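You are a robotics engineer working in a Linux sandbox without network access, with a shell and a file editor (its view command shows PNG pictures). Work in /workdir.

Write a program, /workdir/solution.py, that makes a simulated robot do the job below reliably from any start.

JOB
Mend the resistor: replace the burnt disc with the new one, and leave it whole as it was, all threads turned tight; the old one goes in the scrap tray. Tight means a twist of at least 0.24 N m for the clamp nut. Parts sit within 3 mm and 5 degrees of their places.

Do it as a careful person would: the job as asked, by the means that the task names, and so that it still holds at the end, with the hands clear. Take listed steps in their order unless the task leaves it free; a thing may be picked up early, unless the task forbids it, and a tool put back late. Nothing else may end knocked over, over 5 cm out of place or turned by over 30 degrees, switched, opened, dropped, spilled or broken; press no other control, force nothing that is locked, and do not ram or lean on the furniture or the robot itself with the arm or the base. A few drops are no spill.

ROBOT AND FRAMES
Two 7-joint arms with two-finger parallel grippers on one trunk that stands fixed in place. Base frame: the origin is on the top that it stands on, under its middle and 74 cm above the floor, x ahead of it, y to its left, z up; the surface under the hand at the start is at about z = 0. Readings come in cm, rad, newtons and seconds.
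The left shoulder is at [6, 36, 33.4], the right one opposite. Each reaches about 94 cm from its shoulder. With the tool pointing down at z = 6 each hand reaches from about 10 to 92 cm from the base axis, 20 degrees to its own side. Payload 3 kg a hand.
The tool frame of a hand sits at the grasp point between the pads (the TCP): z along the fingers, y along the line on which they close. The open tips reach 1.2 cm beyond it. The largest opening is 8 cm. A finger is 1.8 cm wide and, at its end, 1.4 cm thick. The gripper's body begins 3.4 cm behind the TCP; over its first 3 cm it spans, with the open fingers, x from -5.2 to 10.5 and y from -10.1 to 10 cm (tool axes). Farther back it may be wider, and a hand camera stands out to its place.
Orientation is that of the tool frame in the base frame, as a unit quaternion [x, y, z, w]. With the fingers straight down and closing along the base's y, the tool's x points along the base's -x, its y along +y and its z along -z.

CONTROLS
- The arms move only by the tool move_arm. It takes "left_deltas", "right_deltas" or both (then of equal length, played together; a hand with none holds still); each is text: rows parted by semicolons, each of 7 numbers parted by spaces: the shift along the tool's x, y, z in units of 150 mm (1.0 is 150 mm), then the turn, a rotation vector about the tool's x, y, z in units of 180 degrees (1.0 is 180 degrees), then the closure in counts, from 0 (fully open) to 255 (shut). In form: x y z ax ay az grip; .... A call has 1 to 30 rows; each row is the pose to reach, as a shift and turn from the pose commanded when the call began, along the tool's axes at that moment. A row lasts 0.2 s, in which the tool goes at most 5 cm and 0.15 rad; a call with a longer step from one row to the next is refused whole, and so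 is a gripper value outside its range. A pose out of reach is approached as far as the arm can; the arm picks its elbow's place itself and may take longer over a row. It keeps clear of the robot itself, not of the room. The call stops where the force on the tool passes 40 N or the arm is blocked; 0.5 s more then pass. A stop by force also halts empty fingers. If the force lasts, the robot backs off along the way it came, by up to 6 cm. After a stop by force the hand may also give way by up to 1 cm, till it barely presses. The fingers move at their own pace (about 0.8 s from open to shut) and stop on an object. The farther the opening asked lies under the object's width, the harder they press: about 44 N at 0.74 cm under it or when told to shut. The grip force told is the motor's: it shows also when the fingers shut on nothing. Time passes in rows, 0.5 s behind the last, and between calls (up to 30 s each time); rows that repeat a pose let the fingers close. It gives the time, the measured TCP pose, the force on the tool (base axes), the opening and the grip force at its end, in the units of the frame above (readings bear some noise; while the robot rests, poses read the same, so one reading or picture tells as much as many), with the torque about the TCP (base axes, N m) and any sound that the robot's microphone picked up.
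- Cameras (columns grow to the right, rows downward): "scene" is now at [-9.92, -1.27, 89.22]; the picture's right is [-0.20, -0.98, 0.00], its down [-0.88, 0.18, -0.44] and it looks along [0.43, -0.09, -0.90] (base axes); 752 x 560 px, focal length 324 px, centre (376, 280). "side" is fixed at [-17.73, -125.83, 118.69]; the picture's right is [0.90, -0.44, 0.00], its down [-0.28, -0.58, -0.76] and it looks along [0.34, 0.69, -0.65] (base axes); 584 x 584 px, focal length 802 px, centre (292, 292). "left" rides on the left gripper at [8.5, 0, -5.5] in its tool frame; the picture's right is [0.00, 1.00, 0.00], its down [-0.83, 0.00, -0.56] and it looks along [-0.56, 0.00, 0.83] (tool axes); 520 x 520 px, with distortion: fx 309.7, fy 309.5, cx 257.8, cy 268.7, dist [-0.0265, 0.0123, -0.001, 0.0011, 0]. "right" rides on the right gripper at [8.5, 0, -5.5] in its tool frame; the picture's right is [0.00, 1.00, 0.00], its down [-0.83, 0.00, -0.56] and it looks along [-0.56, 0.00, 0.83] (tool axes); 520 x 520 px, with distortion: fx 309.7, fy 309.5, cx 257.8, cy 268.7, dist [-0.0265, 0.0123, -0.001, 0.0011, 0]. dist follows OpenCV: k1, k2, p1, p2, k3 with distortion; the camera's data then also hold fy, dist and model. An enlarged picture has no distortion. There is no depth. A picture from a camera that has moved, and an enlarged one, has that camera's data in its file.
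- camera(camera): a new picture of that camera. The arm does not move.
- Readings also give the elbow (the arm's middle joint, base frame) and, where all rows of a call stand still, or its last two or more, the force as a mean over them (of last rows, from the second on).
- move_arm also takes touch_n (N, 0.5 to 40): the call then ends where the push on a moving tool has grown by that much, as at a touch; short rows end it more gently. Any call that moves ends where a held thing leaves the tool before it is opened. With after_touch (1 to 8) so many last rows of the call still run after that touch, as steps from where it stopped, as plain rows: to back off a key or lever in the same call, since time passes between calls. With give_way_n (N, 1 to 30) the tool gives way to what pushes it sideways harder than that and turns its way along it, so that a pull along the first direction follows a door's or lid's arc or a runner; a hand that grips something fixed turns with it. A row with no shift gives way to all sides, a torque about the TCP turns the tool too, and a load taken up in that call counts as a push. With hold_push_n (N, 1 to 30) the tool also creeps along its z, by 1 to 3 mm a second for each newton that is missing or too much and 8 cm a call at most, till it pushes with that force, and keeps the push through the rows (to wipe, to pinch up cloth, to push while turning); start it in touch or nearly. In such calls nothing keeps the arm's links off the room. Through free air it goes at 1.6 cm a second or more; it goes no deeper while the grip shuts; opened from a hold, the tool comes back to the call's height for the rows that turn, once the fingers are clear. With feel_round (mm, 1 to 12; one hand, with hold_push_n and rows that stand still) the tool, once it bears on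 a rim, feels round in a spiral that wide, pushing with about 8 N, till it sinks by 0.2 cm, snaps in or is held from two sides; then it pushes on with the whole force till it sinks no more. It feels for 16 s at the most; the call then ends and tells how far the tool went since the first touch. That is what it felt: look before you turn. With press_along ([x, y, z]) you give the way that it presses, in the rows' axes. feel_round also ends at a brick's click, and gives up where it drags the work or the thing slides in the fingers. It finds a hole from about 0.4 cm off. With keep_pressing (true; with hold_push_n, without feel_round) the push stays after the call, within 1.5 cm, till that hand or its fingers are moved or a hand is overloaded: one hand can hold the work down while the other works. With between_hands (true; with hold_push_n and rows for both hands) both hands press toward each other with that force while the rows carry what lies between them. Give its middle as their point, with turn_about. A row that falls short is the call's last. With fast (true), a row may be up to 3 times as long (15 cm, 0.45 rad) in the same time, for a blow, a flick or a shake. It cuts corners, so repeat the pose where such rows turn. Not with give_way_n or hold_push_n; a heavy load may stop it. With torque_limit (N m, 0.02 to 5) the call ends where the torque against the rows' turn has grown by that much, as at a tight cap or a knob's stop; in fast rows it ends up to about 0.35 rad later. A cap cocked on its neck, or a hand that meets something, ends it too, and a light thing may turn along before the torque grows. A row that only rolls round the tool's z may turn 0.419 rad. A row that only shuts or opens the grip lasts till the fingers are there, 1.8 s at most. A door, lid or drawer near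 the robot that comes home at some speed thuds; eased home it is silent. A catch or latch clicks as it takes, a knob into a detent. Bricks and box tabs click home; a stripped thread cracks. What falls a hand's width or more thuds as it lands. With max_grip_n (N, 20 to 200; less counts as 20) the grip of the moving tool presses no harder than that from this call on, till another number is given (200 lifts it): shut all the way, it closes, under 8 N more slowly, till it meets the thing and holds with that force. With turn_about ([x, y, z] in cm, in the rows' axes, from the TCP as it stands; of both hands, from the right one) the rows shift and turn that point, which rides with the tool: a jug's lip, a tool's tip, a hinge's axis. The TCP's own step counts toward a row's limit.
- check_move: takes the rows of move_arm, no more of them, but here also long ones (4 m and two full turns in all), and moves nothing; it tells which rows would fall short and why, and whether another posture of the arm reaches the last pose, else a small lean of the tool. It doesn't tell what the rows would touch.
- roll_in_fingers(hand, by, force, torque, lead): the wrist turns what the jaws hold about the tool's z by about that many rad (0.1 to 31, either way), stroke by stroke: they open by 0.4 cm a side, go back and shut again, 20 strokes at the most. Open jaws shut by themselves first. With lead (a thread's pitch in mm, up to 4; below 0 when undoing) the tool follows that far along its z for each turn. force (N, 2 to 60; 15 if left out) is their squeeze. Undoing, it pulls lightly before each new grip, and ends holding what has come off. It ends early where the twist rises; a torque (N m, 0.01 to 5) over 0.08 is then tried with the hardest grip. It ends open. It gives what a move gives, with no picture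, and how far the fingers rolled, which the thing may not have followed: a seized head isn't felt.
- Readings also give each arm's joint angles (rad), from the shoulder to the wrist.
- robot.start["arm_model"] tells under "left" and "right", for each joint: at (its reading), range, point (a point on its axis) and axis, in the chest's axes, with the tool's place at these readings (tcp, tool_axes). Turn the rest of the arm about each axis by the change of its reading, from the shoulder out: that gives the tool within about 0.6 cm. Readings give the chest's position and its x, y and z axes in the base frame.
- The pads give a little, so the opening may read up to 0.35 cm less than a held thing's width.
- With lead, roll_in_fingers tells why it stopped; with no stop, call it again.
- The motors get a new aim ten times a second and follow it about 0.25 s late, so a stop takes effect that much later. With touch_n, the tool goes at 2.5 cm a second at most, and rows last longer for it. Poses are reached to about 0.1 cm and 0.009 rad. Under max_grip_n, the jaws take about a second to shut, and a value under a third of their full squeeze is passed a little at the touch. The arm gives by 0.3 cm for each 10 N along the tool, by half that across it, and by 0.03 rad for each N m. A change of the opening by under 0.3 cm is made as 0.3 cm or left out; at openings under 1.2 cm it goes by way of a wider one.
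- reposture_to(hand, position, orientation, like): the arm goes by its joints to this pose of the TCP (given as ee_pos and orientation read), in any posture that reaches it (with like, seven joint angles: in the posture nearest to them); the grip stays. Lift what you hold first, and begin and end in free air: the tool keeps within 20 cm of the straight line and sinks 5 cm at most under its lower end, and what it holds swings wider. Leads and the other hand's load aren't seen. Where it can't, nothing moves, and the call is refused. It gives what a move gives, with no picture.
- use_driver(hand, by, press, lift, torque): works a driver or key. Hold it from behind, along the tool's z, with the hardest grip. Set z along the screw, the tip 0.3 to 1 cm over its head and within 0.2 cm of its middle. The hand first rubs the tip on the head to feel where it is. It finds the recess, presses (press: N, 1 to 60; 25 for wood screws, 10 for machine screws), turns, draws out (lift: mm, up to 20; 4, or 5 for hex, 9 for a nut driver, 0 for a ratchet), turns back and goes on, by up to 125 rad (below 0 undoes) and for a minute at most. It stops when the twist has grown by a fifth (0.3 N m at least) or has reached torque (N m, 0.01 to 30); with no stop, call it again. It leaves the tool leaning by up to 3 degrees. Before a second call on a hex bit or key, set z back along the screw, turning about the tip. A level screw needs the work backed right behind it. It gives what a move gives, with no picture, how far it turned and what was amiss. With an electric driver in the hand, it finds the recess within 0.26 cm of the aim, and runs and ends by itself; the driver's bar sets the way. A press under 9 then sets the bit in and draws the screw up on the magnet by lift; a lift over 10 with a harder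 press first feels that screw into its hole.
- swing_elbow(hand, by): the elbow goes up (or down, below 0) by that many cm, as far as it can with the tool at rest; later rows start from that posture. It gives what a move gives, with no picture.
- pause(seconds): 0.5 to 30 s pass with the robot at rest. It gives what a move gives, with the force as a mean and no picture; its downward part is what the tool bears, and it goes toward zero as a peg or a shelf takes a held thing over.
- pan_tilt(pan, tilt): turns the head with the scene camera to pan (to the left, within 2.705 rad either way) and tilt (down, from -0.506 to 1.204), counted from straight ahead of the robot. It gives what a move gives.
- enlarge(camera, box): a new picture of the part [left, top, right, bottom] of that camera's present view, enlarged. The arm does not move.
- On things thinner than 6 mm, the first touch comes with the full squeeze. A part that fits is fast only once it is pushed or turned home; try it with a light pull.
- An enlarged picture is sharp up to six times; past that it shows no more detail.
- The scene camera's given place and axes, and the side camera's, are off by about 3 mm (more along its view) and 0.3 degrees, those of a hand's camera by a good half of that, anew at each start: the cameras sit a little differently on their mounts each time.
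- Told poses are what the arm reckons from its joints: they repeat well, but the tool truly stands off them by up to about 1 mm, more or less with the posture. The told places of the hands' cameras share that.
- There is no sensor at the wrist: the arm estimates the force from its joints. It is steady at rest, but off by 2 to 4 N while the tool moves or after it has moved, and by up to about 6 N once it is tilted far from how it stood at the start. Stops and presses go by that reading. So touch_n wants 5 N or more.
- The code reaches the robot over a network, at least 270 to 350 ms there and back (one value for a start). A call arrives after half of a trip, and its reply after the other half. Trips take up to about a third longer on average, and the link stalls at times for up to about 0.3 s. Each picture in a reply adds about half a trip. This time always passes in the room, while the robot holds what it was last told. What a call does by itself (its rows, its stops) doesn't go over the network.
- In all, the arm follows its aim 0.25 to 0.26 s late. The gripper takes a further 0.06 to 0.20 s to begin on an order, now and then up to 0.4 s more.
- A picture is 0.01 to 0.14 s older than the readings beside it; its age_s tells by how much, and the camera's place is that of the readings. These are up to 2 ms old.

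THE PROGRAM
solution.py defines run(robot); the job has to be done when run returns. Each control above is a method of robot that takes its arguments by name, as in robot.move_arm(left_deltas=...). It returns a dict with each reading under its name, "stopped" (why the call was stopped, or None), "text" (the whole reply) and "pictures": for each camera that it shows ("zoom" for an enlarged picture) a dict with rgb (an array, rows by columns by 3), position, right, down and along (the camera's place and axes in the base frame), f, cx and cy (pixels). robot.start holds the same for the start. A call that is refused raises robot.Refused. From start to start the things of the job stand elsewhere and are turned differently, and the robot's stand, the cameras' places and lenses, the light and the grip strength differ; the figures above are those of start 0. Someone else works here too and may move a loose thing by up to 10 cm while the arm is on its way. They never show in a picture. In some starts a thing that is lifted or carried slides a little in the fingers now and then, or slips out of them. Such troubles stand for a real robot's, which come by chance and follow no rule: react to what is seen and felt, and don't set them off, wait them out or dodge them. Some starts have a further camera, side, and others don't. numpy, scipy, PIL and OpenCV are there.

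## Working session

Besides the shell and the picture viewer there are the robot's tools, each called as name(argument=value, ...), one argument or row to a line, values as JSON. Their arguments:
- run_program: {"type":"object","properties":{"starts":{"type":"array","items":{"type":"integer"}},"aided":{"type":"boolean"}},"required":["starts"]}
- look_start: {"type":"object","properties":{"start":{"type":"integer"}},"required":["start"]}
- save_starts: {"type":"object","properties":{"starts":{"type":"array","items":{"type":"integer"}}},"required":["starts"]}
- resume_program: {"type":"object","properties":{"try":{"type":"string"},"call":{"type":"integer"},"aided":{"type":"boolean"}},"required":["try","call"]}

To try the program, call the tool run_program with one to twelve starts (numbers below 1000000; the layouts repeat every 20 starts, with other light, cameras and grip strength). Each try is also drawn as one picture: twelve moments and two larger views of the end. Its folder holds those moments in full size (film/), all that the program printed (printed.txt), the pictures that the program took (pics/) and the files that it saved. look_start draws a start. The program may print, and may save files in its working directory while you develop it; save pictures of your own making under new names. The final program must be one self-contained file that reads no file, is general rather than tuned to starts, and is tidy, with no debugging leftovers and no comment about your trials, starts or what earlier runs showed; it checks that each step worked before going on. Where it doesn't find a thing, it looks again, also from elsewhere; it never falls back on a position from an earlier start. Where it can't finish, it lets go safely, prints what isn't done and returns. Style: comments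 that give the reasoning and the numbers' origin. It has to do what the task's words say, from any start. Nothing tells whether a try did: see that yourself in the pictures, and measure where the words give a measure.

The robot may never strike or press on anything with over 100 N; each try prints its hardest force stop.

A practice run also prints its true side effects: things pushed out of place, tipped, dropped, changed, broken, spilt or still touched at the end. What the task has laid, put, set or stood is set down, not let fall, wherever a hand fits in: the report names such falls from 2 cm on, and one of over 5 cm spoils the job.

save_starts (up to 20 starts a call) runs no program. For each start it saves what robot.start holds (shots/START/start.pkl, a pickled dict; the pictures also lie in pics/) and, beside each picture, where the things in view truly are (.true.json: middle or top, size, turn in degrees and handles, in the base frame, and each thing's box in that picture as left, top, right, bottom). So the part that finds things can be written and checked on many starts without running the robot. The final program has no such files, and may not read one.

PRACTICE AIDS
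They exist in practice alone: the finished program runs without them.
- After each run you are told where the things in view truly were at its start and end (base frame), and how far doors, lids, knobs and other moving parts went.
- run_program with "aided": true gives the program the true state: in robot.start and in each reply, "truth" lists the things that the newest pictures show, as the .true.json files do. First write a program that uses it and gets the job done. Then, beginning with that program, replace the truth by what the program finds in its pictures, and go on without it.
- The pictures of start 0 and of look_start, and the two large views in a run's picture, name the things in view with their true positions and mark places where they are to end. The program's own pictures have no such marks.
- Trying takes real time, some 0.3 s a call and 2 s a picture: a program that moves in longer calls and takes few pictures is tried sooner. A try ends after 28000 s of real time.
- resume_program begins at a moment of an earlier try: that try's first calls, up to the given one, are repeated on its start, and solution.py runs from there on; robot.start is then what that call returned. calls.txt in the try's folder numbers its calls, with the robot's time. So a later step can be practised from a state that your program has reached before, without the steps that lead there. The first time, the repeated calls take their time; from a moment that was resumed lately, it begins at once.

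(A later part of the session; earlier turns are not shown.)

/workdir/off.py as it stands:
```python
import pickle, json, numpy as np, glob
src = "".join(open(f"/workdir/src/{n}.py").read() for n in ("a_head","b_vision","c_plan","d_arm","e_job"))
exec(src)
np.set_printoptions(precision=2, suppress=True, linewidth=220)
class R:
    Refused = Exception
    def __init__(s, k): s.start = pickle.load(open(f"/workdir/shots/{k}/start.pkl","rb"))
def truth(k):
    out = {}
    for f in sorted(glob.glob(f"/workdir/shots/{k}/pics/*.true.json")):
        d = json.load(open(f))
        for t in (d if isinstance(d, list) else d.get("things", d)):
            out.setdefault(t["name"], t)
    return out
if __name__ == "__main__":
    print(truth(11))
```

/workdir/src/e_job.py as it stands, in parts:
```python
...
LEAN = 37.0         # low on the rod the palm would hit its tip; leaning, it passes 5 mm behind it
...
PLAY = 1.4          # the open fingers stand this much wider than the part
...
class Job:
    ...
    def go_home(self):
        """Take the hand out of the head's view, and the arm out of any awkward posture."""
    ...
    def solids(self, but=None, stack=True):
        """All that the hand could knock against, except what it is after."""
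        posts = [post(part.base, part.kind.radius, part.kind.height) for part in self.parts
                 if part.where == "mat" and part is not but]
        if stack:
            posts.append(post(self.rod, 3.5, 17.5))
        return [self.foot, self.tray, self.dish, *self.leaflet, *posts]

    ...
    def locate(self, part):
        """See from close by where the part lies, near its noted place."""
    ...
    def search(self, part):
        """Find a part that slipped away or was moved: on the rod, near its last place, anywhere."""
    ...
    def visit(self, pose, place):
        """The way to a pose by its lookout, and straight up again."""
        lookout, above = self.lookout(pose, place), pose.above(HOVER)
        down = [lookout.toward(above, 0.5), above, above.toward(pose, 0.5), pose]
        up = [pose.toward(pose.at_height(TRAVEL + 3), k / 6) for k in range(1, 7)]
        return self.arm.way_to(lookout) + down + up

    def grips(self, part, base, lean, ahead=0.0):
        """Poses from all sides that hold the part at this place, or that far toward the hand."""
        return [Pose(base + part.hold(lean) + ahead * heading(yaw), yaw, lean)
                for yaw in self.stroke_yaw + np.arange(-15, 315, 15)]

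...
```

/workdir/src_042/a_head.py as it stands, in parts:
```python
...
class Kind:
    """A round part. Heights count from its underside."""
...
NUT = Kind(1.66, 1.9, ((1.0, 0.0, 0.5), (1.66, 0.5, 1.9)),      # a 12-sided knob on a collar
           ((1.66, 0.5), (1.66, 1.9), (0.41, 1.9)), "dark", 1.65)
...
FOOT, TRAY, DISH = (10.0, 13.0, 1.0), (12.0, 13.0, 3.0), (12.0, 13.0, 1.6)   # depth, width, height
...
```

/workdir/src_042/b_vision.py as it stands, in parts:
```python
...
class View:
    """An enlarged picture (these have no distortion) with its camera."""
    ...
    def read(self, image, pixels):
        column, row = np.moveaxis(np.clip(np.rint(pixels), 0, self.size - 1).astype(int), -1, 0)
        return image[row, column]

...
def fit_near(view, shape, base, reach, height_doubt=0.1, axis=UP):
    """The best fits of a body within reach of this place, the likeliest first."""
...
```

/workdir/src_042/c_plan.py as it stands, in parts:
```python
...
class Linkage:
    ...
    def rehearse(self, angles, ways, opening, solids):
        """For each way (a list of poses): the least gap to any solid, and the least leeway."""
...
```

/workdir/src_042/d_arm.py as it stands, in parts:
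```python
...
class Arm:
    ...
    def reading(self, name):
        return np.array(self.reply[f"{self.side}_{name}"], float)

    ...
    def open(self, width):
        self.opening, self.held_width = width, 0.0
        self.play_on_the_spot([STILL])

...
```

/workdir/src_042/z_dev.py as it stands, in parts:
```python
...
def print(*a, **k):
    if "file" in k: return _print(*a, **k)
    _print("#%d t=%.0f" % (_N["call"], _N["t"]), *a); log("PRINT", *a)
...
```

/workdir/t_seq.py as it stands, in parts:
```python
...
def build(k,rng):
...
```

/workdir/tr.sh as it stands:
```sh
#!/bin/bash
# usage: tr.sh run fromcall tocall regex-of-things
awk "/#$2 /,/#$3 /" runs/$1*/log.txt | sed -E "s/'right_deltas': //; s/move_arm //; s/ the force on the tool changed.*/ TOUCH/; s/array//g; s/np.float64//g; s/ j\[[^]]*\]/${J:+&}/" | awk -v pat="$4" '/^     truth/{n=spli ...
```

```bash
cd /workdir && grep -m3 "Solid" runs/054_start224/log.txt | tail -1 | sed 's/np.float64//g; s/array//g'; grep "truth" runs/054_start224/log.txt | tail -1
cat > t_224.py <<'EOF'
from off import *
import t_seq
k=4
job=t_seq.build(k,np.random.default_rng(0)); T=truth(k)
g=t_seq.__dict__
Solid,Pose=g["Solid"],g["Pose"]
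print(T["leaflet"]["centre"],T["leaflet"]["yaw"])
job.rod=np.array([31.18,-0.6,0]); job.foot=Solid(np.array([31.5,0,0.]),-2,FOOT)
job.leaflet=g["leaflet_solids"](np.array([55.8,1.8,0]),4.0); job.arm.hurdles=job.leaflet[-1:]
for part,p in zip(job.stack[::-1][:4],[(31,29.5),(22.3,11.5),(15.9,17.1),(19.1,-9.5)]):
    part.where,part.base="mat",np.array([*p,0.])
nd=job.new_disc; nd.base=np.array([41.34,7.26,0])
job.go_home()
arm=job.arm
for lean in (LEAN,LEAN/2,0):
    poses=job.grips(nd,nd.base,lean)
    ways=[job.visit(p,"mat") for p in poses]
    print("lean",lean,[round(p.yaw) for p in poses])
    for name,sol in (("all",job.solids(nd)),("leaflet",job.leaflet),("stack",job.solids(nd)[-1:]),("foot",[job.foot]),("dish",[job.dish])):
        gap,lee=arm.linkage.rehearse(arm.reading("joint angles"),ways,nd.width+PLAY,sol)
        print("  %-8s"%name,gap.round(1))
    print("  leeway  ",lee.round(1))
EOF
python3 t_224.py
```

```text
    Solid(centre=([31.5,  0. ,  0. ]), yaw=(-2.0), size=(10.0, 13.0, 1.0), radius=0.0, hollow=False) Solid(centre=([ 32.7, -29. ,   0. ]), yaw=(-1.0), size=(12.0, 13.0, 3.0), radius=0.0, hollow=True) Solid(centre=([26.3, 25.5,  0. ]), yaw=(-33.0), size=(12.0, 13.0, 1.6), radius=0.0, hollow=True) Solid(centre=([55.79,  2.41,  0.  ]), yaw=(4.0), size=((19.5), 42.0, 3.3125), radius=1.5, hollow=False)
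     truth blue disc [31.2, -0.6, 6.1] -89.0 t0; cooling fin [31.2, -0.6, 7.9] -89.0 t0; new disc [41.6, 6.7, 1.1] 91.0 t0; cooling fin [19.1, -9.5, 0.7] -118.0 t0; blue disc [15.9, 17.1, 1.1] -89.0 t0; brass pressure plate [22.3, 11.5, 0.6] -73.0 t0; clamp nut [19.2, 2.3, 1.0] -52.0 t0; burnt disc [32.9, -29.8, 1.5] -174.0 t0
[55.8, 1.8, 13.3] -86.0
lean 37.0 [-66, -51, -36, -21, -6, 9, 24, 39, 54, 69, 84, 99, 114, 129, 144, 159, 174, 189, 204, 219, 234, 249]
  all      [-2.9 -2.9 -2.5 -2.5 -3.5 -3.7 -2.9 -2.2 -2.9 -2.9 -2.9 -2.4 -1.5 -0.9 -3.6 -5.8 -6.1 -5.1 -4.3 -5.5 -4.  -1.5]
  leaflet  [-2.9 -2.9 -2.5 -2.5 -3.5 -3.7 -2.9 -2.2 -2.9 -2.9 -2.9 -2.4 -1.5 -0.   1.9  3.1  4.   4.   3.5  2.5  0.7 -1. ]
  stack    [-1.4 -0.3  1.7  4.1  4.9  4.3  3.9  3.7  3.9  4.4  4.7  3.8  1.5 -0.9 -3.6 -5.8 -6.1 -5.1 -4.3 -5.5 -4.  -1.5]
  foot     [0.5 0.9 1.6 2.4 3.2 4.2 4.2 3.4 2.5 1.6 0.8 0.3 0.6 1.1 1.4 1.4 1.4 1.4 1.4 1.4 1.4 1.4]
  dish     [13.8 14.5 14.6 14.7 13.8 11.7  9.9  8.6  7.3  6.6  6.5  6.1  6.7  8.2  9.   7.8  6.7  6.1  6.4  6.5  4.5  6. ]
  leeway   [ 0.5  0.5  0.5  0.5  0.5  0.5  0.5  0.5  0.5  0.5  0.5  0.5  0.5  0.5  0.5  0.5  0.5  0.4  0.4  0.4 -1.  -1. ]
lean 18.5 [-66, -51, -36, -21, -6, 9, 24, 39, 54, 69, 84, 99, 114, 129, 144, 159, 174, 189, 204, 219, 234, 249]
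  all      [-3.  -2.2 -2.2 -1.8 -0.6  0.1 -1.4 -2.2 -2.2 -2.2 -1.9 -1.9 -1.6 -3.  -4.3 -5.1 -5.6 -6.2 -6.  -6.3 -6.6 -5.6]
  leaflet  [-2.1 -2.2 -2.2 -1.8 -0.6  0.1 -1.4 -2.2 -2.2 -2.2 -1.9 -1.9 -1.4 -0.8  0.8  1.2  0.7  0.6  0.9  1.6 -0.2 -1.2]
  stack    [-3.  -2.2 -1.2 -0.1  0.9  1.7  1.   0.7  1.1  1.8  0.9 -0.2 -1.6 -3.  -4.3 -5.1 -5.6 -6.2 -6.  -6.3 -6.6 -5.6]
  foot     [0.5 0.9 1.6 2.4 3.3 4.2 4.3 3.4 2.5 1.6 0.8 0.3 0.5 1.  1.7 2.4 3.2 3.4 3.4 3.4 2.7 1.7]
  dish     [12.1 11.5 11.3 11.4 12.1 10.9  9.4  8.4  7.7  7.3  7.6  7.4  8.1  9.6 10.4  9.2  8.   7.4  7.5  7.3  7.6  8.4]
  leeway   [0.4 0.4 0.4 0.4 0.4 0.4 0.4 0.4 0.4 0.4 0.4 0.4 0.4 0.4 0.4 0.4 0.4 0.4 0.4 0.4 0.4 0. ]
lean 0 [-66, -51, -36, -21, -6, 9, 24, 39, 54, 69, 84, 99, 114, 129, 144, 159, 174, 189, 204, 219, 234, 249]
  all      [-2.6 -2.6 -2.6 -2.5 -2.5 -2.4 -2.4 -2.4 -2.4 -2.4 -2.5 -2.5 -2.5 -2.5 -2.5 -2.5 -2.5 -2.5 -2.5 -2.4 -2.6 -2.7]
  leaflet  [-1.1 -1.1 -0.3 -0.2  1.   1.6  0.2 -0.3 -1.1 -1.1 -1.1 -1.1 -1.1 -1.1 -0.4 -1.1 -1.8 -1.9 -1.4 -0.6 -1.1 -1.1]
  stack    [-2.6 -2.6 -2.6 -2.5 -2.5 -2.4 -2.4 -2.4 -2.4 -2.4 -2.5 -2.5 -2.5 -2.5 -2.5 -2.5 -2.5 -2.5 -2.5 -2.4 -2.6 -2.7]
  foot     [0.6 1.1 1.7 2.5 3.4 4.3 4.4 3.5 2.6 1.8 0.9 0.5 0.6 1.1 1.7 2.5 3.4 4.3 4.4 3.5 2.6 1.8]
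  dish     [ 9.1  8.3  8.   8.3  9.4  9.9  8.7  8.1  7.9  8.   8.9  9.2 10.2 11.6 12.4 11.2 10.1  9.3  8.7  8.1  7.9  8. ]
  leeway   [0.  0.2 0.4 0.4 0.4 0.4 0.4 0.4 0.4 0.4 0.4 0.4 0.4 0.4 0.4 0.4 0.4 0.4 0.4 0.4 0.4 0.2]
```

View /workdir/runs/054_start224/film.png

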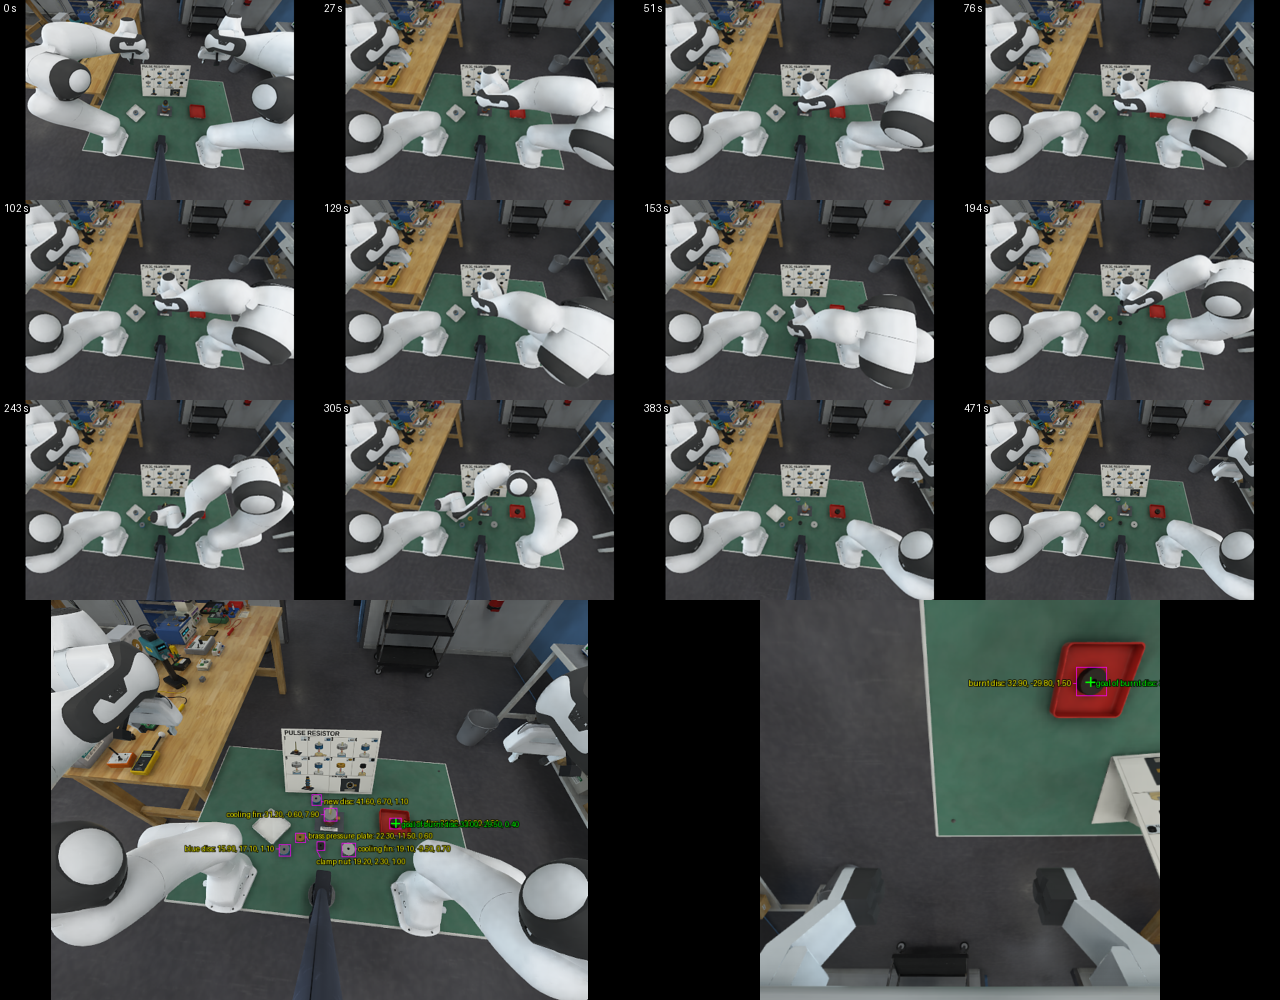

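```bash
cd /workdir && J= W=220 ./tr.sh 054_start224 160 197 "new disc" | head -120
```

```text
  #160 296.4 {'15 rows'} p[37.6, 2.22, 22.48] F[-0.4, -1.7, 1.8] Tz -0.23 w4.29  
        T; new disc [37.1, 2.0, 21.0] -33.0 t0
measure_rod()
  #161 enlarge {'camera': 'right', 'box': [195, 175, 322, 302]} 
        T; new disc [37.0, 2.0, 21.0] -33.0 t0
     fits [([31.162, -0.615, -0.007], (0.98)), ([31.162, -0.615, -0.007], (0.98))]
     refine [31.183, -0.599, -0.0] [0.0, 0.0, 1.0] 0.89
   rod [31.183, -0.599, 0.0]
measure_grip(new disc)
  #162 enlarge {'camera': 'right', 'box': [151, 286, 365, 501]} 
     fits [([37.05, 1.963, 19.927], (0.98)), ([37.065, 1.968, 19.834], (0.97))]
     refine [37.058, 1.965, 19.836] [0.005, 0.002, 1.0] 0.97
park(new disc)
free_spot(new disc, 37.0)
  #163 check_move {'21 rows'} every row is in reach
   free_spot -> Pose(point=([37.18, 14.4 ,  1.9 ]), yaw=(143.57313282651933), lean=37.0)
  #164 304.6 {'21 rows'} p[31.48, 18.58, 8.95] F[-1.1, -1.9, -0.6] Tz -0.14 w4.26  
        T; new disc [32.1, 18.2, 7.4] 91.0 t2
  #165 enlarge {'camera': 'right', 'box': [179, 147, 335, 304]} 
        T; new disc [32.1, 18.2, 7.3] 91.0 t2
set_down(new disc, Pose(point=([37.18, 14.4 ,  1.9 ]), yaw=(143.57313282651933), lean=37.0))
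  #166 306.5 {'3 rows'} p[37.13, 14.41, 5.29] F[-1.0, -2.2, -0.2] Tz 0.1 w4.26  
        T; new disc [37.7, 14.0, 3.7] 91.0 t2
  #167 308.4 {'1 rows', 'touch_n': 6.0} p[37.22, 14.45, 2.78] F[-0.5, -1.3, 0.8] Tz -0.06 w4.26  
        T; new disc [37.8, 14.0, 1.2] 91.0 t2
  #168 309.8 {'9 rows', 'touch_n': 6.0} p[37.17, 14.47, 2.69] F[-1.4, -1.8, 0.1] Tz 0.03 w4.26 stopped in row 3 (right hand): TOUCH
        T; new disc [37.8, 14.1, 1.1] 91.0 t0
  #169 311.0 {'1 rows'} p[37.17, 14.37, 2.7] F[-1.8, -1.2, -0.3] Tz -0.06 w5.76  
  #170 312.2 {'2 rows'} p[37.26, 14.34, 8.85] F[-0.8, -1.2, -1.5] Tz -0.08 w5.76  
locate(new disc)
  #171 enlarge {'camera': 'right', 'box': [172, 264, 343, 434]} 
     fits [([37.786, 14.052, 0.079], (1.0)), ([37.779, 14.057, 0.038], (1.0))]
   -> mat [37.79 14.05  0.  ]
pick_up(new disc, 37.0)
  #172 check_move {'21 rows'} every row is in reach
  #173 317.3 {'16 rows'} p[37.76, 14.03, 8.9] F[-0.7, -1.0, -0.4] Tz -0.13 w5.76  
locate(new disc)
  #174 enlarge {'camera': 'right', 'box': [172, 264, 342, 434]} 
     fits [([37.775, 14.055, 0.039], (1.0)), ([37.775, 14.055, 0.039], (1.0))]
   -> mat [37.77 14.06  0.  ]
close_on(new disc, Pose(point=([37.77, 14.06,  1.9 ]), yaw=(143.57313282651933), lean=37.0))
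  #175 318.9 {'1 rows'} p[37.79, 14.09, 8.95] F[0.2, -1.4, -0.9] Tz -0.13 w5.76  
  #176 322.5 {'2 rows', 'touch_n': 6.0} p[37.73, 14.04, 1.91] F[-0.9, 0.0, 0.5] Tz -0.01 w5.76  
        T; new disc [41.6, 6.7, 1.1] 91.0 t0
  #177 324.1 {'1 rows'} p[37.75, 14.03, 1.92] F[-0.9, 0.0, 0.5] Tz -0.01 w0.0  
PRINT Setback: the fingers did not get round the new disc.
free_the_hand()
  #178 325.7 {'1 rows'} p[37.75, 14.03, 1.91] F[-0.8, 0.0, 0.5] Tz -0.01 w6.81  
survey()
go_home()
  #179 check_move {'11 rows'} every row is in reach
  #180 331.4 {'23 rows'} p[36.34, -37.04, 38.57] F[-1.6, 1.1, 0.4] Tz -0.04 w6.81  
  #181 333.9 {'8 rows'} p[36.06, -53.93, 44.14] F[0.2, 0.8, -0.5] Tz -0.09 w6.81  
  #182 335.7 reposture_to {'hand': 'right', 'position': [36.0, -54.0, 44.0], 'like': [0.072, -0.15, 0.052, 2.15, 0.009, 1.143, 0.119], 'orientation': [0.0, 1.0, 0.0, 6.123233995736766e-17]} p[36.03, -54.01, 44.01] F[0.4,
  #183 enlarge {'camera': 'scene', 'box': [195, 154, 586, 444]} 
    Solid(centre=([31.5,  0. ,  0. ]), yaw=(-2.0), size=(10.0, 13.0, 1.0), radius=0.0, hollow=False) Solid(centre=([ 32.7, -29. ,   0. ]), yaw=(-1.0), size=(12.0, 13.0, 3.0), radius=0.0, hollow=True) Solid(centre=([26.3,
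#183 t=336
bring(new disc, rod)
pick_up(new disc, 37.0)
  #184 check_move {'21 rows'} every row is in reach
  #185 344.3 {'23 rows'} p[37.41, 8.31, 24.46] F[-0.6, -0.5, 0.5] Tz -0.1 w5.82  
  #186 346.3 {'6 rows'} p[37.87, 14.13, 8.94] F[-0.9, -2.0, -1.5] Tz 0.12 w5.82  
locate(new disc)
  #187 enlarge {'camera': 'right', 'box': [175, 264, 345, 434]} 
     fits [([38.794, 14.012, -0.018], (0.08)), ([38.898, 14.069, 0.274], (0.08))]
PRINT Setback: the new disc is not where it was.
free_the_hand()
  #188 348.1 {'1 rows'} p[37.85, 14.08, 8.89] F[-0.2, -1.8, -2.1] Tz 0.0 w6.81  
survey()
go_home()
  #189 check_move {'11 rows'} every row is in reach
  #190 353.9 {'23 rows'} p[36.32, -39.93, 39.35] F[-0.4, 0.9, 0.8] Tz -0.18 w6.81  
  #191 356.9 {'7 rows'} p[36.05, -53.84, 44.07] F[0.4, -0.9, 0.0] Tz -0.08 w6.81  
  #192 357.9 reposture_to {'hand': 'right', 'position': [36.0, -54.0, 44.0], 'like': [0.072, -0.15, 0.052, 2.15, 0.009, 1.143, 0.119], 'orientation': [0.0, 1.0, 0.0, 6.123233995736766e-17]} p[36.05, -53.96, 43.97] F[0.2,
  #193 enlarge {'camera': 'scene', 'box': [195, 154, 586, 444]} 
    Solid(centre=([31.5,  0. ,  0. ]), yaw=(-2.0), size=(10.0, 13.0, 1.0), radius=0.0, hollow=False) Solid(centre=([ 32.7, -29. ,   0. ]), yaw=(-1.0), size=(12.0, 13.0, 3.0), radius=0.0, hollow=True) Solid(centre=([26.3,
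#193 t=358
bring(new disc, rod)
search(new disc)
go_home()
  #194 check_move {'11 rows'} every row is in reach
  #195 363.0 {'11 rows'} p[35.96, -53.95, 44.08] F[0.2, -0.3, -0.3] Tz -0.02 w6.81  
  #196 364.0 reposture_to {'hand': 'right', 'position': [36.0, -54.0, 44.0], 'like': [0.072, -0.15, 0.052, 2.15, 0.009, 1.143, 0.119], 'orientation': [0.0, 1.0, 0.0, 6.123233995736766e-17]} p[36.04, -53.96, 44.01] F[-0.5
  #197 enlarge {'camera': 'scene', 'box': [286, 241, 413, 335]} 
```

```bash
cd /workdir && J= W=200 ./tr.sh 054_start63 100 135 "clamp nut" | grep -v "^  #.*rows'} p" | head -70; echo ......; J= W=200 ./tr.sh 054_start63 318 430 "clamp nut" | grep -E "T;|stroke ->|holds_fast ->|PRINT|fits|shows|measure_grip|start_thread|comes_tight|slide_on" | tail -90
```

```text
        T; clamp nut [18.6, 15.5, 1.4] 33.0 t180
  #102 209.9 reposture_to {'hand': 'right', 'position': [36.0, -54.0, 44.0], 'like': [0.049, -0.319, 0.068, 2.166, 0.023, 1.297, 0.108], 'orientation': [0.0, 1.0, 0.0, 6.123233995736766e-17]} p[36.02,
  #103 enlarge {'camera': 'scene', 'box': [83, 76, 588, 452]} 
     fits [([18.523, 15.322, 0.309], (0.84)), ([18.658, 15.396, -0.116], (0.84))]
   -> mat [18.52 15.32  0.31]
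burnt_is_on_top()
   burnt_is_on_top -> False
#103 t=210
bring(pressure plate, mat)
lift_off(pressure plate)
pose_at_rod(pressure plate, 14.4)
  #104 check_move {'21 rows'} every row is in reach
   pose_at_rod -> Pose(point=([31.04, -5.51, 15.85]), yaw=(4.605657613849878), lean=0.0)
measure_rod()
  #106 enlarge {'camera': 'right', 'box': [160, 167, 355, 362]} 
     fits [([31.042, -5.459, 0.01], (0.76)), ([31.217, -5.456, 0.0], (0.53))]
     refine [31.022, -5.508, 0.0] [0.0, 0.0, 1.0] 0.79
   rod [31.022, -5.508, 0.0]
close_on(pressure plate, Pose(point=([31.02, -5.51, 15.85]), yaw=(4.605657613849878), lean=0.0))
  #108 222.2 {'2 rows', 'touch_n': 6.0} p[30.98, -5.49, 15.89] F[0.3, 1.0, 0.4] Tz -0.05 w5.38  
  #110 225.8 {'1 rows', 'touch_n': 8.0} p[30.93, -5.53, 19.02] F[0.9, 1.2, -2.1] Tz -0.09 w3.94  
park(pressure plate)
free_spot(pressure plate, 0.0)
  #111 check_move {'21 rows'} every row is in reach
   free_spot -> Pose(point=([37.02, 12.49,  1.45]), yaw=(-40.37188355635997), lean=0.0)
  #113 enlarge {'camera': 'right', 'box': [166, 127, 351, 312]} 
set_down(pressure plate, Pose(point=([37.02, 12.49,  1.45]), yaw=(-40.37188355635997), lean=0.0))
  #115 235.2 {'1 rows', 'touch_n': 6.0} p[37.07, 12.52, 2.24] F[0.1, -1.8, -1.1] Tz -0.03 w3.94  
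  #116 237.2 {'8 rows', 'touch_n': 6.0} p[37.06, 12.55, 1.5] F[1.3, 1.1, 1.0] Tz -0.06 w3.94 stopped in row 6 (right hand): TOUCH
locate(pressure plate)
  #119 enlarge {'camera': 'right', 'box': [172, 174, 349, 351]} 
     fits [([37.069, 12.557, 0.06], (1.0)), ([37.051, 12.571, 0.101], (0.99))]
   -> mat [37.07 12.56  0.  ]
burnt_is_on_top()
pose_at_rod(top disc, 12.2)
  #120 check_move {'21 rows'} every row is in reach
   pose_at_rod -> Pose(point=([31.02, -5.51, 14.35]), yaw=(-40.37188355635997), lean=0.0)
measure_rod()
  #122 enlarge {'camera': 'right', 'box': [165, 157, 348, 340]} 
     fits [([31.001, -5.518, -0.004], (0.8)), ([31.001, -5.518, -0.004], (0.8))]
     refine [31.002, -5.495, -0.0] [0.0, 0.0, 1.0] 0.91
   rod [31.002, -5.495, 0.0]
   burnt_is_on_top -> False
#122 t=244
bring(top disc, mat)
lift_off(top disc)
pose_at_rod(top disc, 12.2)
  #123 check_move {'21 rows'} every row is in reach
   pose_at_rod -> Pose(point=([31.  , -5.49, 14.35]), yaw=(-40.33739763450121), lean=0.0)
measure_rod()
  #125 enlarge {'camera': 'right', 'box': [168, 156, 352, 340]} 
     fits [([31.011, -5.47, 0.002], (0.85)), ([31.011, -5.47, 0.002], (0.85))]
     refine [31.002, -5.487, -0.0] [0.0, 0.0, 1.0] 0.88
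   rod [31.002, -5.487, 0.0]
close_on(top disc, Pose(point=([31.  , -5.49, 14.35]), yaw=(-40.33739763450121), lean=0.0))
  #127 254.1 {'2 rows', 'touch_n': 6.0} p[31.04, -5.49, 14.37] F[0.3, 1.6, 0.8] Tz 0.04 w5.83  
  #129 258.8 {'2 rows', 'touch_n': 8.0} p[31.05, -5.54, 19.78] F[-0.4, 1.6, -1.0] Tz -0.05 w4.26  
park(top disc)
free_spot(top disc, 0.0)
  #130 check_move {'21 rows'} every row is in reach
   free_spot -> Pose(point=([37.  , 24.51,  2.15]), yaw=(-40.330266475856725), lean=0.0)
  #132 enlarge {'camera': 'right', 'box': [166, 124, 352, 310]} 
set_down(top disc, Pose(point=([37.  , 24.51,  2.15]), yaw=(-40.330266475856725), lean=0.0))
  #134 267.7 {'1 rows', 'touch_n': 6.0} p[37.07, 24.39, 2.95] F[0.3, 1.7, -0.9] Tz -0.05 w4.26  
  #135 269.9 {'9 rows', 'touch_n': 6.0} p[37.03, 24.52, 2.18] F[-0.3, 0.1, 0.2] Tz 0.1 w4.26 stopped in row 7 (right hand): TOUCH
......
        T; clamp nut [31.1, -5.5, 17.1] -118.0 t180
        T; clamp nut [31.1, -5.5, 17.0] -46.0 t180
   stroke -> -0.02
     fits [([31.061, -5.507, 0.002], (0.84)), ([31.061, -5.507, 0.002], (0.84))]
        T; clamp nut [31.1, -5.5, 16.9] 26.0 t180
        T; clamp nut [31.1, -5.5, 16.9] 25.0 t180
        T; clamp nut [31.1, -5.5, 16.9] 26.0 t180
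   stroke -> 0.020000000000000004
     fits [([31.032, -5.504, -0.0], (0.84)), ([31.032, -5.504, -0.0], (0.84))]
        T; clamp nut [31.1, -5.5, 16.8] 97.0 t180
   stroke -> -0.049999999999999996
     fits [([31.049, -5.508, 0.004], (0.84)), ([31.049, -5.508, 0.004], (0.84))]
        T; clamp nut [31.1, -5.5, 16.7] 169.0 t180
   stroke -> -0.02
     fits [([31.046, -5.495, 0.001], (0.83)), ([31.046, -5.495, 0.001], (0.83))]
        T; clamp nut [31.1, -5.5, 16.6] -120.0 t180
   stroke -> 0.04
     fits [([31.048, -5.506, 0.001], (0.84)), ([31.048, -5.506, 0.001], (0.84))]
        T; clamp nut [31.1, -5.5, 16.6] -119.0 t180
        T; clamp nut [31.1, -5.5, 16.6] 79.0 t180
   stroke -> 0.020000000000000004
     fits [([31.051, -5.487, 0.006], (0.87)), ([31.051, -5.487, 0.006], (0.87))]
        T; clamp nut [31.1, -5.5, 16.6] 80.0 t180
        T; clamp nut [31.1, -5.5, 16.5] -57.0 t180
   stroke -> 0.13
comes_tight()
     fits [([31.068, -5.48, 0.008], (0.81)), ([31.068, -5.48, 0.008], (0.81))]
        T; clamp nut [31.1, -5.5, 16.5] -65.0 t180
   stroke -> 0.15000000000000002
     fits [([31.05, -5.506, 0.007], (0.82)), ([31.05, -5.506, 0.007], (0.82))]
        T; clamp nut [31.1, -5.5, 16.5] -76.0 t180
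   stroke -> 0.3
     fits [([31.077, -5.533, 0.008], (0.82)), ([31.077, -5.533, 0.008], (0.82))]
        T; clamp nut [31.1, -5.5, 16.5] -87.0 t180
   stroke -> 0.4
     fits [([31.065, -5.487, 0.008], (0.82)), ([31.065, -5.487, 0.008], (0.82))]
        T; clamp nut [31.1, -5.5, 16.5] -97.0 t180
        T; clamp nut [31.1, -5.5, 16.5] -98.0 t180
   stroke -> 0.56
   comes_tight -> True
shows_on_rod(Kind(radius=1.66, height=1.9, drums=((1.0, 0.0, 0.5), (1.66, 0.5, 1.9)), rings=((1.66, 0.5), (1.66, 1.9), (0.41, 1.9)), colour='dark', hold=1.65), 15.6)
     fits [([31.103, -5.499, 15.039], (0.9)), ([31.052, -5.57, 15.166], (0.87))]
   shows_on_rod -> False
PRINT Setback: the nut is not down on the plate.
     fits [([31.051, -5.5, 0.0], (0.84)), ([31.051, -5.5, 0.0], (0.84))]
comes_tight()
     fits [([31.071, -5.497, 0.003], (0.85)), ([31.071, -5.497, 0.003], (0.85))]
        T; clamp nut [31.1, -5.5, 16.5] -97.0 t180
        T; clamp nut [31.1, -5.5, 16.5] -101.0 t180
        T; clamp nut [31.1, -5.5, 16.5] -102.0 t180
   stroke -> 0.61
   comes_tight -> True
shows_on_rod(Kind(radius=1.66, height=1.9, drums=((1.0, 0.0, 0.5), (1.66, 0.5, 1.9)), rings=((1.66, 0.5), (1.66, 1.9), (0.41, 1.9)), colour='dark', hold=1.65), 15.6)
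     fits [([32.197, -4.515, 15.828], (0.86)), ([32.118, -4.56, 15.65], (0.84))]
   shows_on_rod -> True
```

View /workdir/runs/054_start63/film.png

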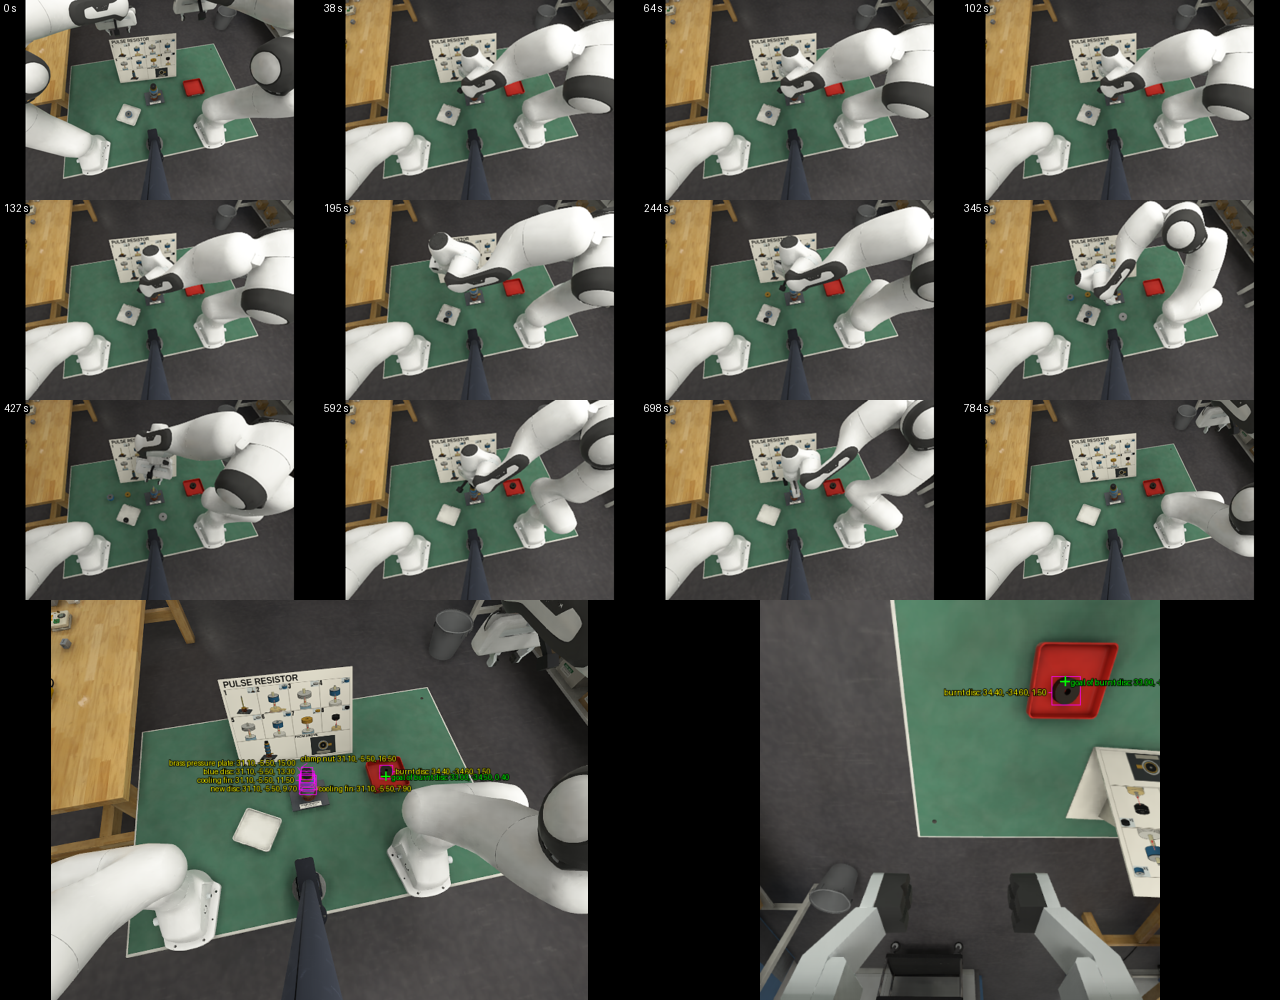

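```bash
cd /workdir && cat > drops.py <<'EOF'
import glob,re
n=0
for f in sorted(glob.glob("runs/*/log.txt")):
    L=open(f).read().split("\n"); cur=None
    for i,l in enumerate(L):
        m=re.match(r"bring\((.*?),",l)
        if m: cur=m.group(1)
        if l.startswith("PRINT") and "slipped" in l:
            # later truths
            tilts=set(); 
            for k in L[i:i+60]:
                if k.startswith("     truth"):
                    for t in k[11:].split("; "):
                        mm=re.match(r"(.*) \[(.*)\] \S+ t(\d+)",t)
                        if mm and int(mm.group(3))>20 : last=(mm.group(1),mm.group(2),mm.group(3)); tilts={x for x in tilts if x[0]!=last[0]}|{last}
            prev=[k for k in L[max(0,i-4):i] if k.startswith("  #")]
            p=re.search(r" p(\[.*?\])",prev[-1]).group(1) if prev and re.search(r" p(\[.*?\])",prev[-1]) else ""
            print(f.split("/")[1],cur,p,tilts or "")
EOF
python3 drops.py; echo; ls runs/*/log.txt | wc -l; grep -l slipped runs/0{39,43,50}*/printed.txt | wc -l
```

```text
018_start5 upper fin [31.04, -0.48, 17.53] 
020_start4 top disc [39.95, -15.54, 20.93] 
036_start49 top disc [44.06, 26.48, 19.04] 
037_start50 top disc [30.99, -0.49, 18.86] 
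037_start59 top disc [30.89, -2.66, 22.52] {('blue disc', '23.2, 4.2, 21.4', '180')}
038_start39 new disc [23.03, 32.17, 16.97] 
038_start48 burnt disc [26.14, 4.56, 14.73] 
038_start48 top disc [35.2, 34.48, 15.93] 
042_start105 pressure plate [21.86, 11.54, 21.0] 
042_start79 new disc [22.91, 32.14, 16.0] 
054_start63 clamp nut [30.6, 7.47, 22.49] {('clamp nut', '18.6, 15.5, 1.4', '180')}
054_start70 new disc [15.76, 17.81, 15.94] 

112
10
```

```bash
cd /workdir && grep -n -A3 "locate(clamp nut)" runs/054_start63/log.txt runs/054_start64/log.txt runs/054_start66/log.txt | grep -v truth | cut -c1-200; grep -n -A3 "measure_grip(clamp nut)" runs/054_start63/log.txt | grep -v truth | cut -c1-200;  grep -n -A3 "shows_on_rod" runs/054_start63/log.txt runs/054_start64/log.txt | grep enlarge | cut -c1-200; cat mont.py pk.py
```

```text
runs/054_start63/log.txt:906:locate(clamp nut)
runs/054_start63/log.txt-907-  #290 enlarge {'camera': 'right', 'box': [176, 182, 342, 348]} 
runs/054_start63/log.txt-909-     fits [([18.674, 15.478, -0.141], np.float64(0.86)), ([18.599, 15.507, -0.019], np.float64(0.84))]
--
runs/054_start64/log.txt:218:locate(clamp nut)
runs/054_start64/log.txt-219-  #82 enlarge {'camera': 'right', 'box': [178, 183, 342, 347]} 
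runs/054_start64/log.txt-221-     fits [([18.955, 2.565, 0.032], np.float64(0.94)), ([18.955, 2.565, 0.032], np.float64(0.94))]
--
runs/054_start64/log.txt:810:locate(clamp nut)
runs/054_start64/log.txt-811-  #260 enlarge {'camera': 'right', 'box': [176, 180, 339, 344]} 
runs/054_start64/log.txt-813-     fits [([18.942, 2.536, 0.025], np.float64(0.96)), ([18.942, 2.536, 0.025], np.float64(0.96))]
--
runs/054_start64/log.txt:860:locate(clamp nut)
runs/054_start64/log.txt-861-  #276 enlarge {'camera': 'right', 'box': [178, 180, 342, 344]} 
runs/054_start64/log.txt-863-     fits [([18.951, 2.52, 0.002], np.float64(0.94)), ([18.951, 2.52, 0.002], np.float64(0.94))]
--
runs/054_start64/log.txt:870:locate(clamp nut)
runs/054_start64/log.txt-871-  #279 enlarge {'camera': 'right', 'box': [176, 182, 340, 347]} 
runs/054_start64/log.txt-873-     fits [([18.959, 2.518, 0.022], np.float64(0.95)), ([18.959, 2.518, 0.022], np.float64(0.95))]
--
runs/054_start66/log.txt:218:locate(clamp nut)
runs/054_start66/log.txt-219-  #82 enlarge {'camera': 'right', 'box': [175, 183, 339, 348]} 
runs/054_start66/log.txt-221-     fits [([19.096, 4.513, 0.143], np.float64(0.98)), ([19.037, 4.45, 0.001], np.float64(0.95))]
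--
runs/054_start66/log.txt:814:locate(clamp nut)
runs/054_start66/log.txt-815-  #262 enlarge {'camera': 'right', 'box': [175, 183, 339, 347]} 
runs/054_start66/log.txt-817-     fits [([18.97, 4.457, 0.142], np.float64(0.94)), ([19.054, 4.432, -0.01], np.float64(0.93))]
--
runs/054_start66/log.txt:866:locate(clamp nut)
runs/054_start66/log.txt-867-  #279 enlarge {'camera': 'right', 'box': [175, 180, 340, 345]} 
runs/054_start66/log.txt-869-     fits [([18.926, 4.424, 0.01], np.float64(0.95)), ([18.926, 4.424, 0.01], np.float64(0.95))]
--
runs/054_start66/log.txt:876:locate(clamp nut)
runs/054_start66/log.txt-877-  #282 enlarge {'camera': 'right', 'box': [176, 184, 340, 348]} 
runs/054_start66/log.txt-879-     fits [([19.019, 4.492, 0.171], np.float64(0.95)), ([18.947, 4.428, 0.015], np.float64(0.95))]
933:measure_grip(clamp nut)
934-  #298 enlarge {'camera': 'right', 'box': [166, 290, 352, 476]} 
936-     fits [([29.896, -6.859, 20.637], np.float64(0.82)), ([29.814, -6.94, 20.558], np.float64(0.76))]
runs/054_start63/log.txt-233-  #84 enlarge {'camera': 'right', 'box': [149, 173, 365, 388]} 
runs/054_start63/log.txt-273-  #98 enlarge {'camera': 'right', 'box': [152, 173, 368, 389]} 
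runs/054_start63/log.txt-1233-  #405 enlarge {'camera': 'right', 'box': [156, 169, 362, 374]} 
runs/054_start63/log.txt-1299-  #426 enlarge {'camera': 'right', 'box': [155, 170, 360, 376]} 
runs/054_start64/log.txt-1210-  #398 enlarge {'camera': 'right', 'box': [154, 169, 360, 374]} 
import sys,pickle,numpy as np
from PIL import Image,ImageDraw
def mont(fs,out,size=390,cols=4):
    rows=(len(fs)+cols-1)//cols
    W=Image.new('RGB',(size*cols,size*rows))
    for i,f in enumerate(fs):
        if isinstance(f,str):
            im=Image.fromarray(pickle.load(open(f,'rb'))['pic']['rgb']) if f.endswith('pkl') else Image.open(f).convert('RGB')
            lab=f.split('/')[-1]
        else: im,lab=Image.fromarray(f[0]),f[1]
        s=size/max(im.size); im=im.resize((int(im.size[0]*s),int(im.size[1]*s)),Image.LANCZOS); ImageDraw.Draw(im).text((3,3),lab,fill=(255,255,0))
        W.paste(im,((i%cols)*size,(i//cols)*size))
    W.save(out)
if __name__=='__main__': mont(sys.argv[4:],sys.argv[1],int(sys.argv[2]),int(sys.argv[3]))
import sys,pickle,numpy as np
from PIL import Image
out,size,cols=sys.argv[1],int(sys.argv[2]),int(sys.argv[3]); fs=sys.argv[4:]
ims=[Image.fromarray(np.asarray(pickle.load(open(f,'rb'))['pic']['rgb'],np.uint8)) for f in fs]
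ims=[im.resize((size,int(size*im.height/im.width))) for im in ims]
rows=(len(ims)+cols-1)//cols
M=Image.new('RGB',(size*cols,size*rows))
for i,im in enumerate(ims): M.paste(im,(size*(i%cols),size*(i//cols)))
M.save(out)
```

```bash
cd /workdir && python3 mont.py tmp/m.png 400 3 runs/054_start63/p290.pkl runs/054_start63/p298.pkl runs/054_start63/p405.pkl runs/054_start64/p082.pkl runs/054_start66/p262.pkl runs/054_start64/p398.pkl
```

```text
(no output)
```

View /workdir/tmp/m.png

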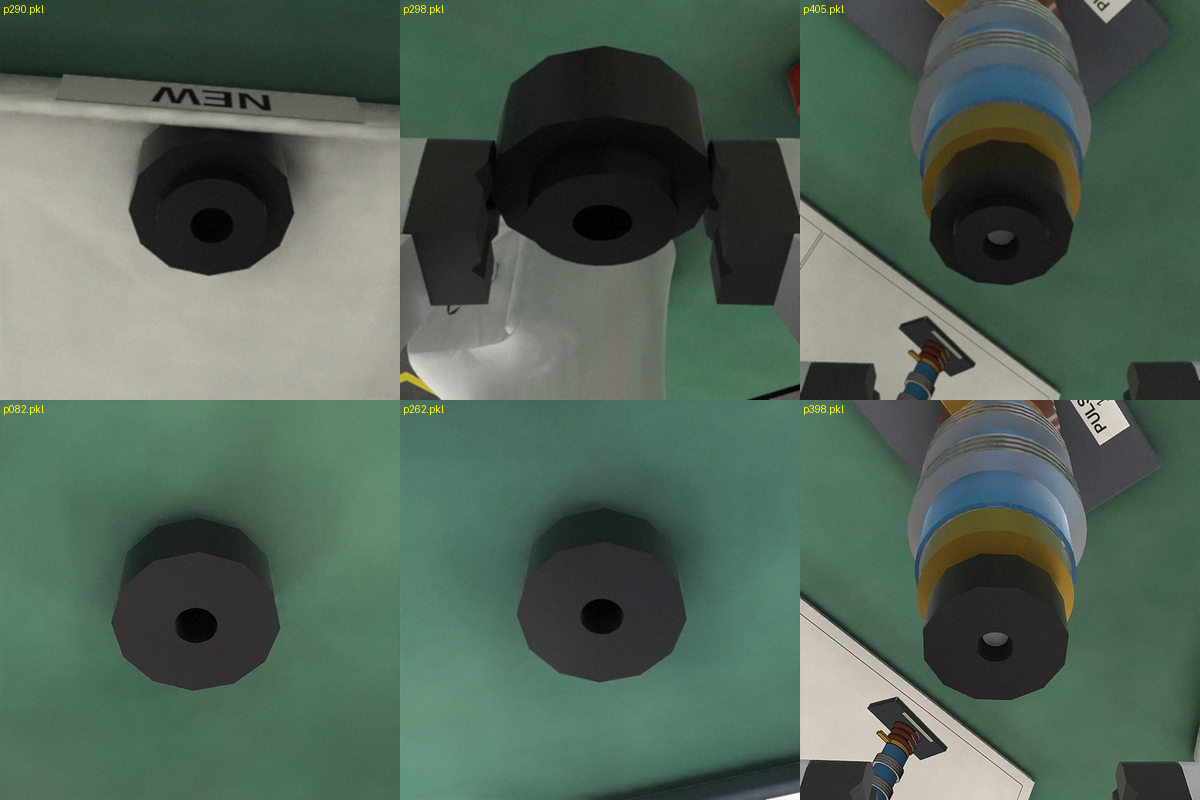

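```bash
cd /workdir && nproc && cat > t_up.py <<'EOF'
from off import *
import re
UPT = Kind(1.66, 1.9, ((1.66, 0.0, 1.4), (1.0, 1.4, 1.9)), ((1.66, 0.0), (1.66, 1.4), (1.0, 1.9), (0.41, 1.9)), "dark", 1.65)
res=[]
for f in sorted(glob.glob("runs/*/log.txt")):
    L=open(f).read().split("\n"); d=f[:-7]
    for i,l in enumerate(L):
        if l.startswith("locate(clamp nut)"):
            m=re.match(r"  #(\d+) enlarge",L[i+1])
            if not m: continue
            try: P=pickle.load(open(d+"p%03d.pkl"%int(m.group(1)),"rb"))
            except Exception: continue
            t=[t for t in (P["truth"] or []) if t["name"]=="clamp nut"]
            if not t: continue
            near=np.array([*t[0]["centre"][:2],0.4 if t[0]["centre"][2]>1.2 else 0.])+[.4,-.3,0]
            v=View(P["pic"])
            a,b=(fit_near(v,k.shape,near,2.4,0.3)[0] for k in (NUT,UPT))
            res.append((b.share-a.share,d,m.group(1),t[0]["tilt"],round(a.share,2),round(b.share,2),a.base-near,b.base-near))
res.sort(key=lambda r:-r[0])
print(len(res))
for r in res[:10]: print("%.2f"%r[0],*r[1:])
print(np.percentile([r[0] for r in res],[5,50,95]))
for n,near in ((298,(29.9,-6.86,21.1)),(405,(31.07,-5.5,15.6)),(426,(31.07,-5.5,15.6)),(89,(18.6,15.5,0)),(93,(18.6,15.5,0)),(95,(18.6,15.5,0)),(103,(18.6,15.5,0))):
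    v=View(pickle.load(open("runs/054_start63/p%03d.pkl"%n,"rb"))["pic"])
    print(n,[(round(f.share,2),f.base) for f in (fit_near(v,k.shape,np.array(near),2.4,0.3)[0] for k in (NUT,UPT))])
EOF
python3 t_up.py
```

```text
2
188
0.24 runs/054_start63/ 290 180 0.6 0.84 [-0.33  0.3  -0.19] [-0.43  0.35 -0.06]
0.00 runs/031_start30/ 199 0 0.0 0.0 [0. 0. 0.] [0. 0. 0.]
0.00 runs/031_start35/ 210 0 0.0 0.0 [0. 0. 0.] [0. 0. 0.]
-0.10 runs/037_start39/ 68 0 0.99 0.89 [-0.58  0.28 -0.04] [-0.54  0.29  0.38]
-0.13 runs/030_start23/ 207 0 0.96 0.83 [-0.58  0.41  0.24] [-0.48  0.36  0.57]
-0.13 runs/018_start2/ 55 0 0.95 0.82 [-0.51  0.25 -0.18] [-0.44  0.33  0.5 ]
-0.15 runs/042_start76/ 222 0 0.99 0.84 [-0.3   0.17 -0.  ] [-0.31  0.18  0.48]
-0.16 runs/034_start49/ 211 0 0.97 0.82 [-0.54  0.2  -0.02] [-0.57  0.21  0.53]
-0.16 runs/037_start39/ 208 0 0.95 0.79 [-0.13  0.33 -0.05] [-0.19  0.28  0.32]
-0.16 runs/020_start2/ 62 0 0.95 0.79 [-0.26  0.26 -0.07] [-0.26  0.32 -0.12]
[-0.52 -0.33 -0.16]
298 [(np.float64(0.76), array([30.01, -6.73, 20.58])), (np.float64(0.67), array([29.98, -6.78, 21.06]))]
405 [(np.float64(0.78), array([29.92, -6.59, 15.76])), (np.float64(0.85), array([30.99, -5.56, 15.51]))]
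426 [(np.float64(0.87), array([32.23, -4.52, 15.65])), (np.float64(0.91), array([31.12, -5.48, 15.4 ]))]
89 [(np.float64(0.72), array([18.61, 15.35, -0.05])), (np.float64(0.7), array([18.92, 15.52, -0.47]))]
93 [(np.float64(0.57), array([18.41, 15.78, -0.74])), (np.float64(0.62), array([18.36, 15.83, -0.4 ]))]
95 [(np.float64(0.63), array([18.48, 15.57, -0.47])), (np.float64(0.67), array([18.45, 15.56, -0.05]))]
103 [(np.float64(0.84), array([18.66, 15.4 , -0.12])), (np.float64(0.85), array([18.96, 15.56, -0.62]))]
```

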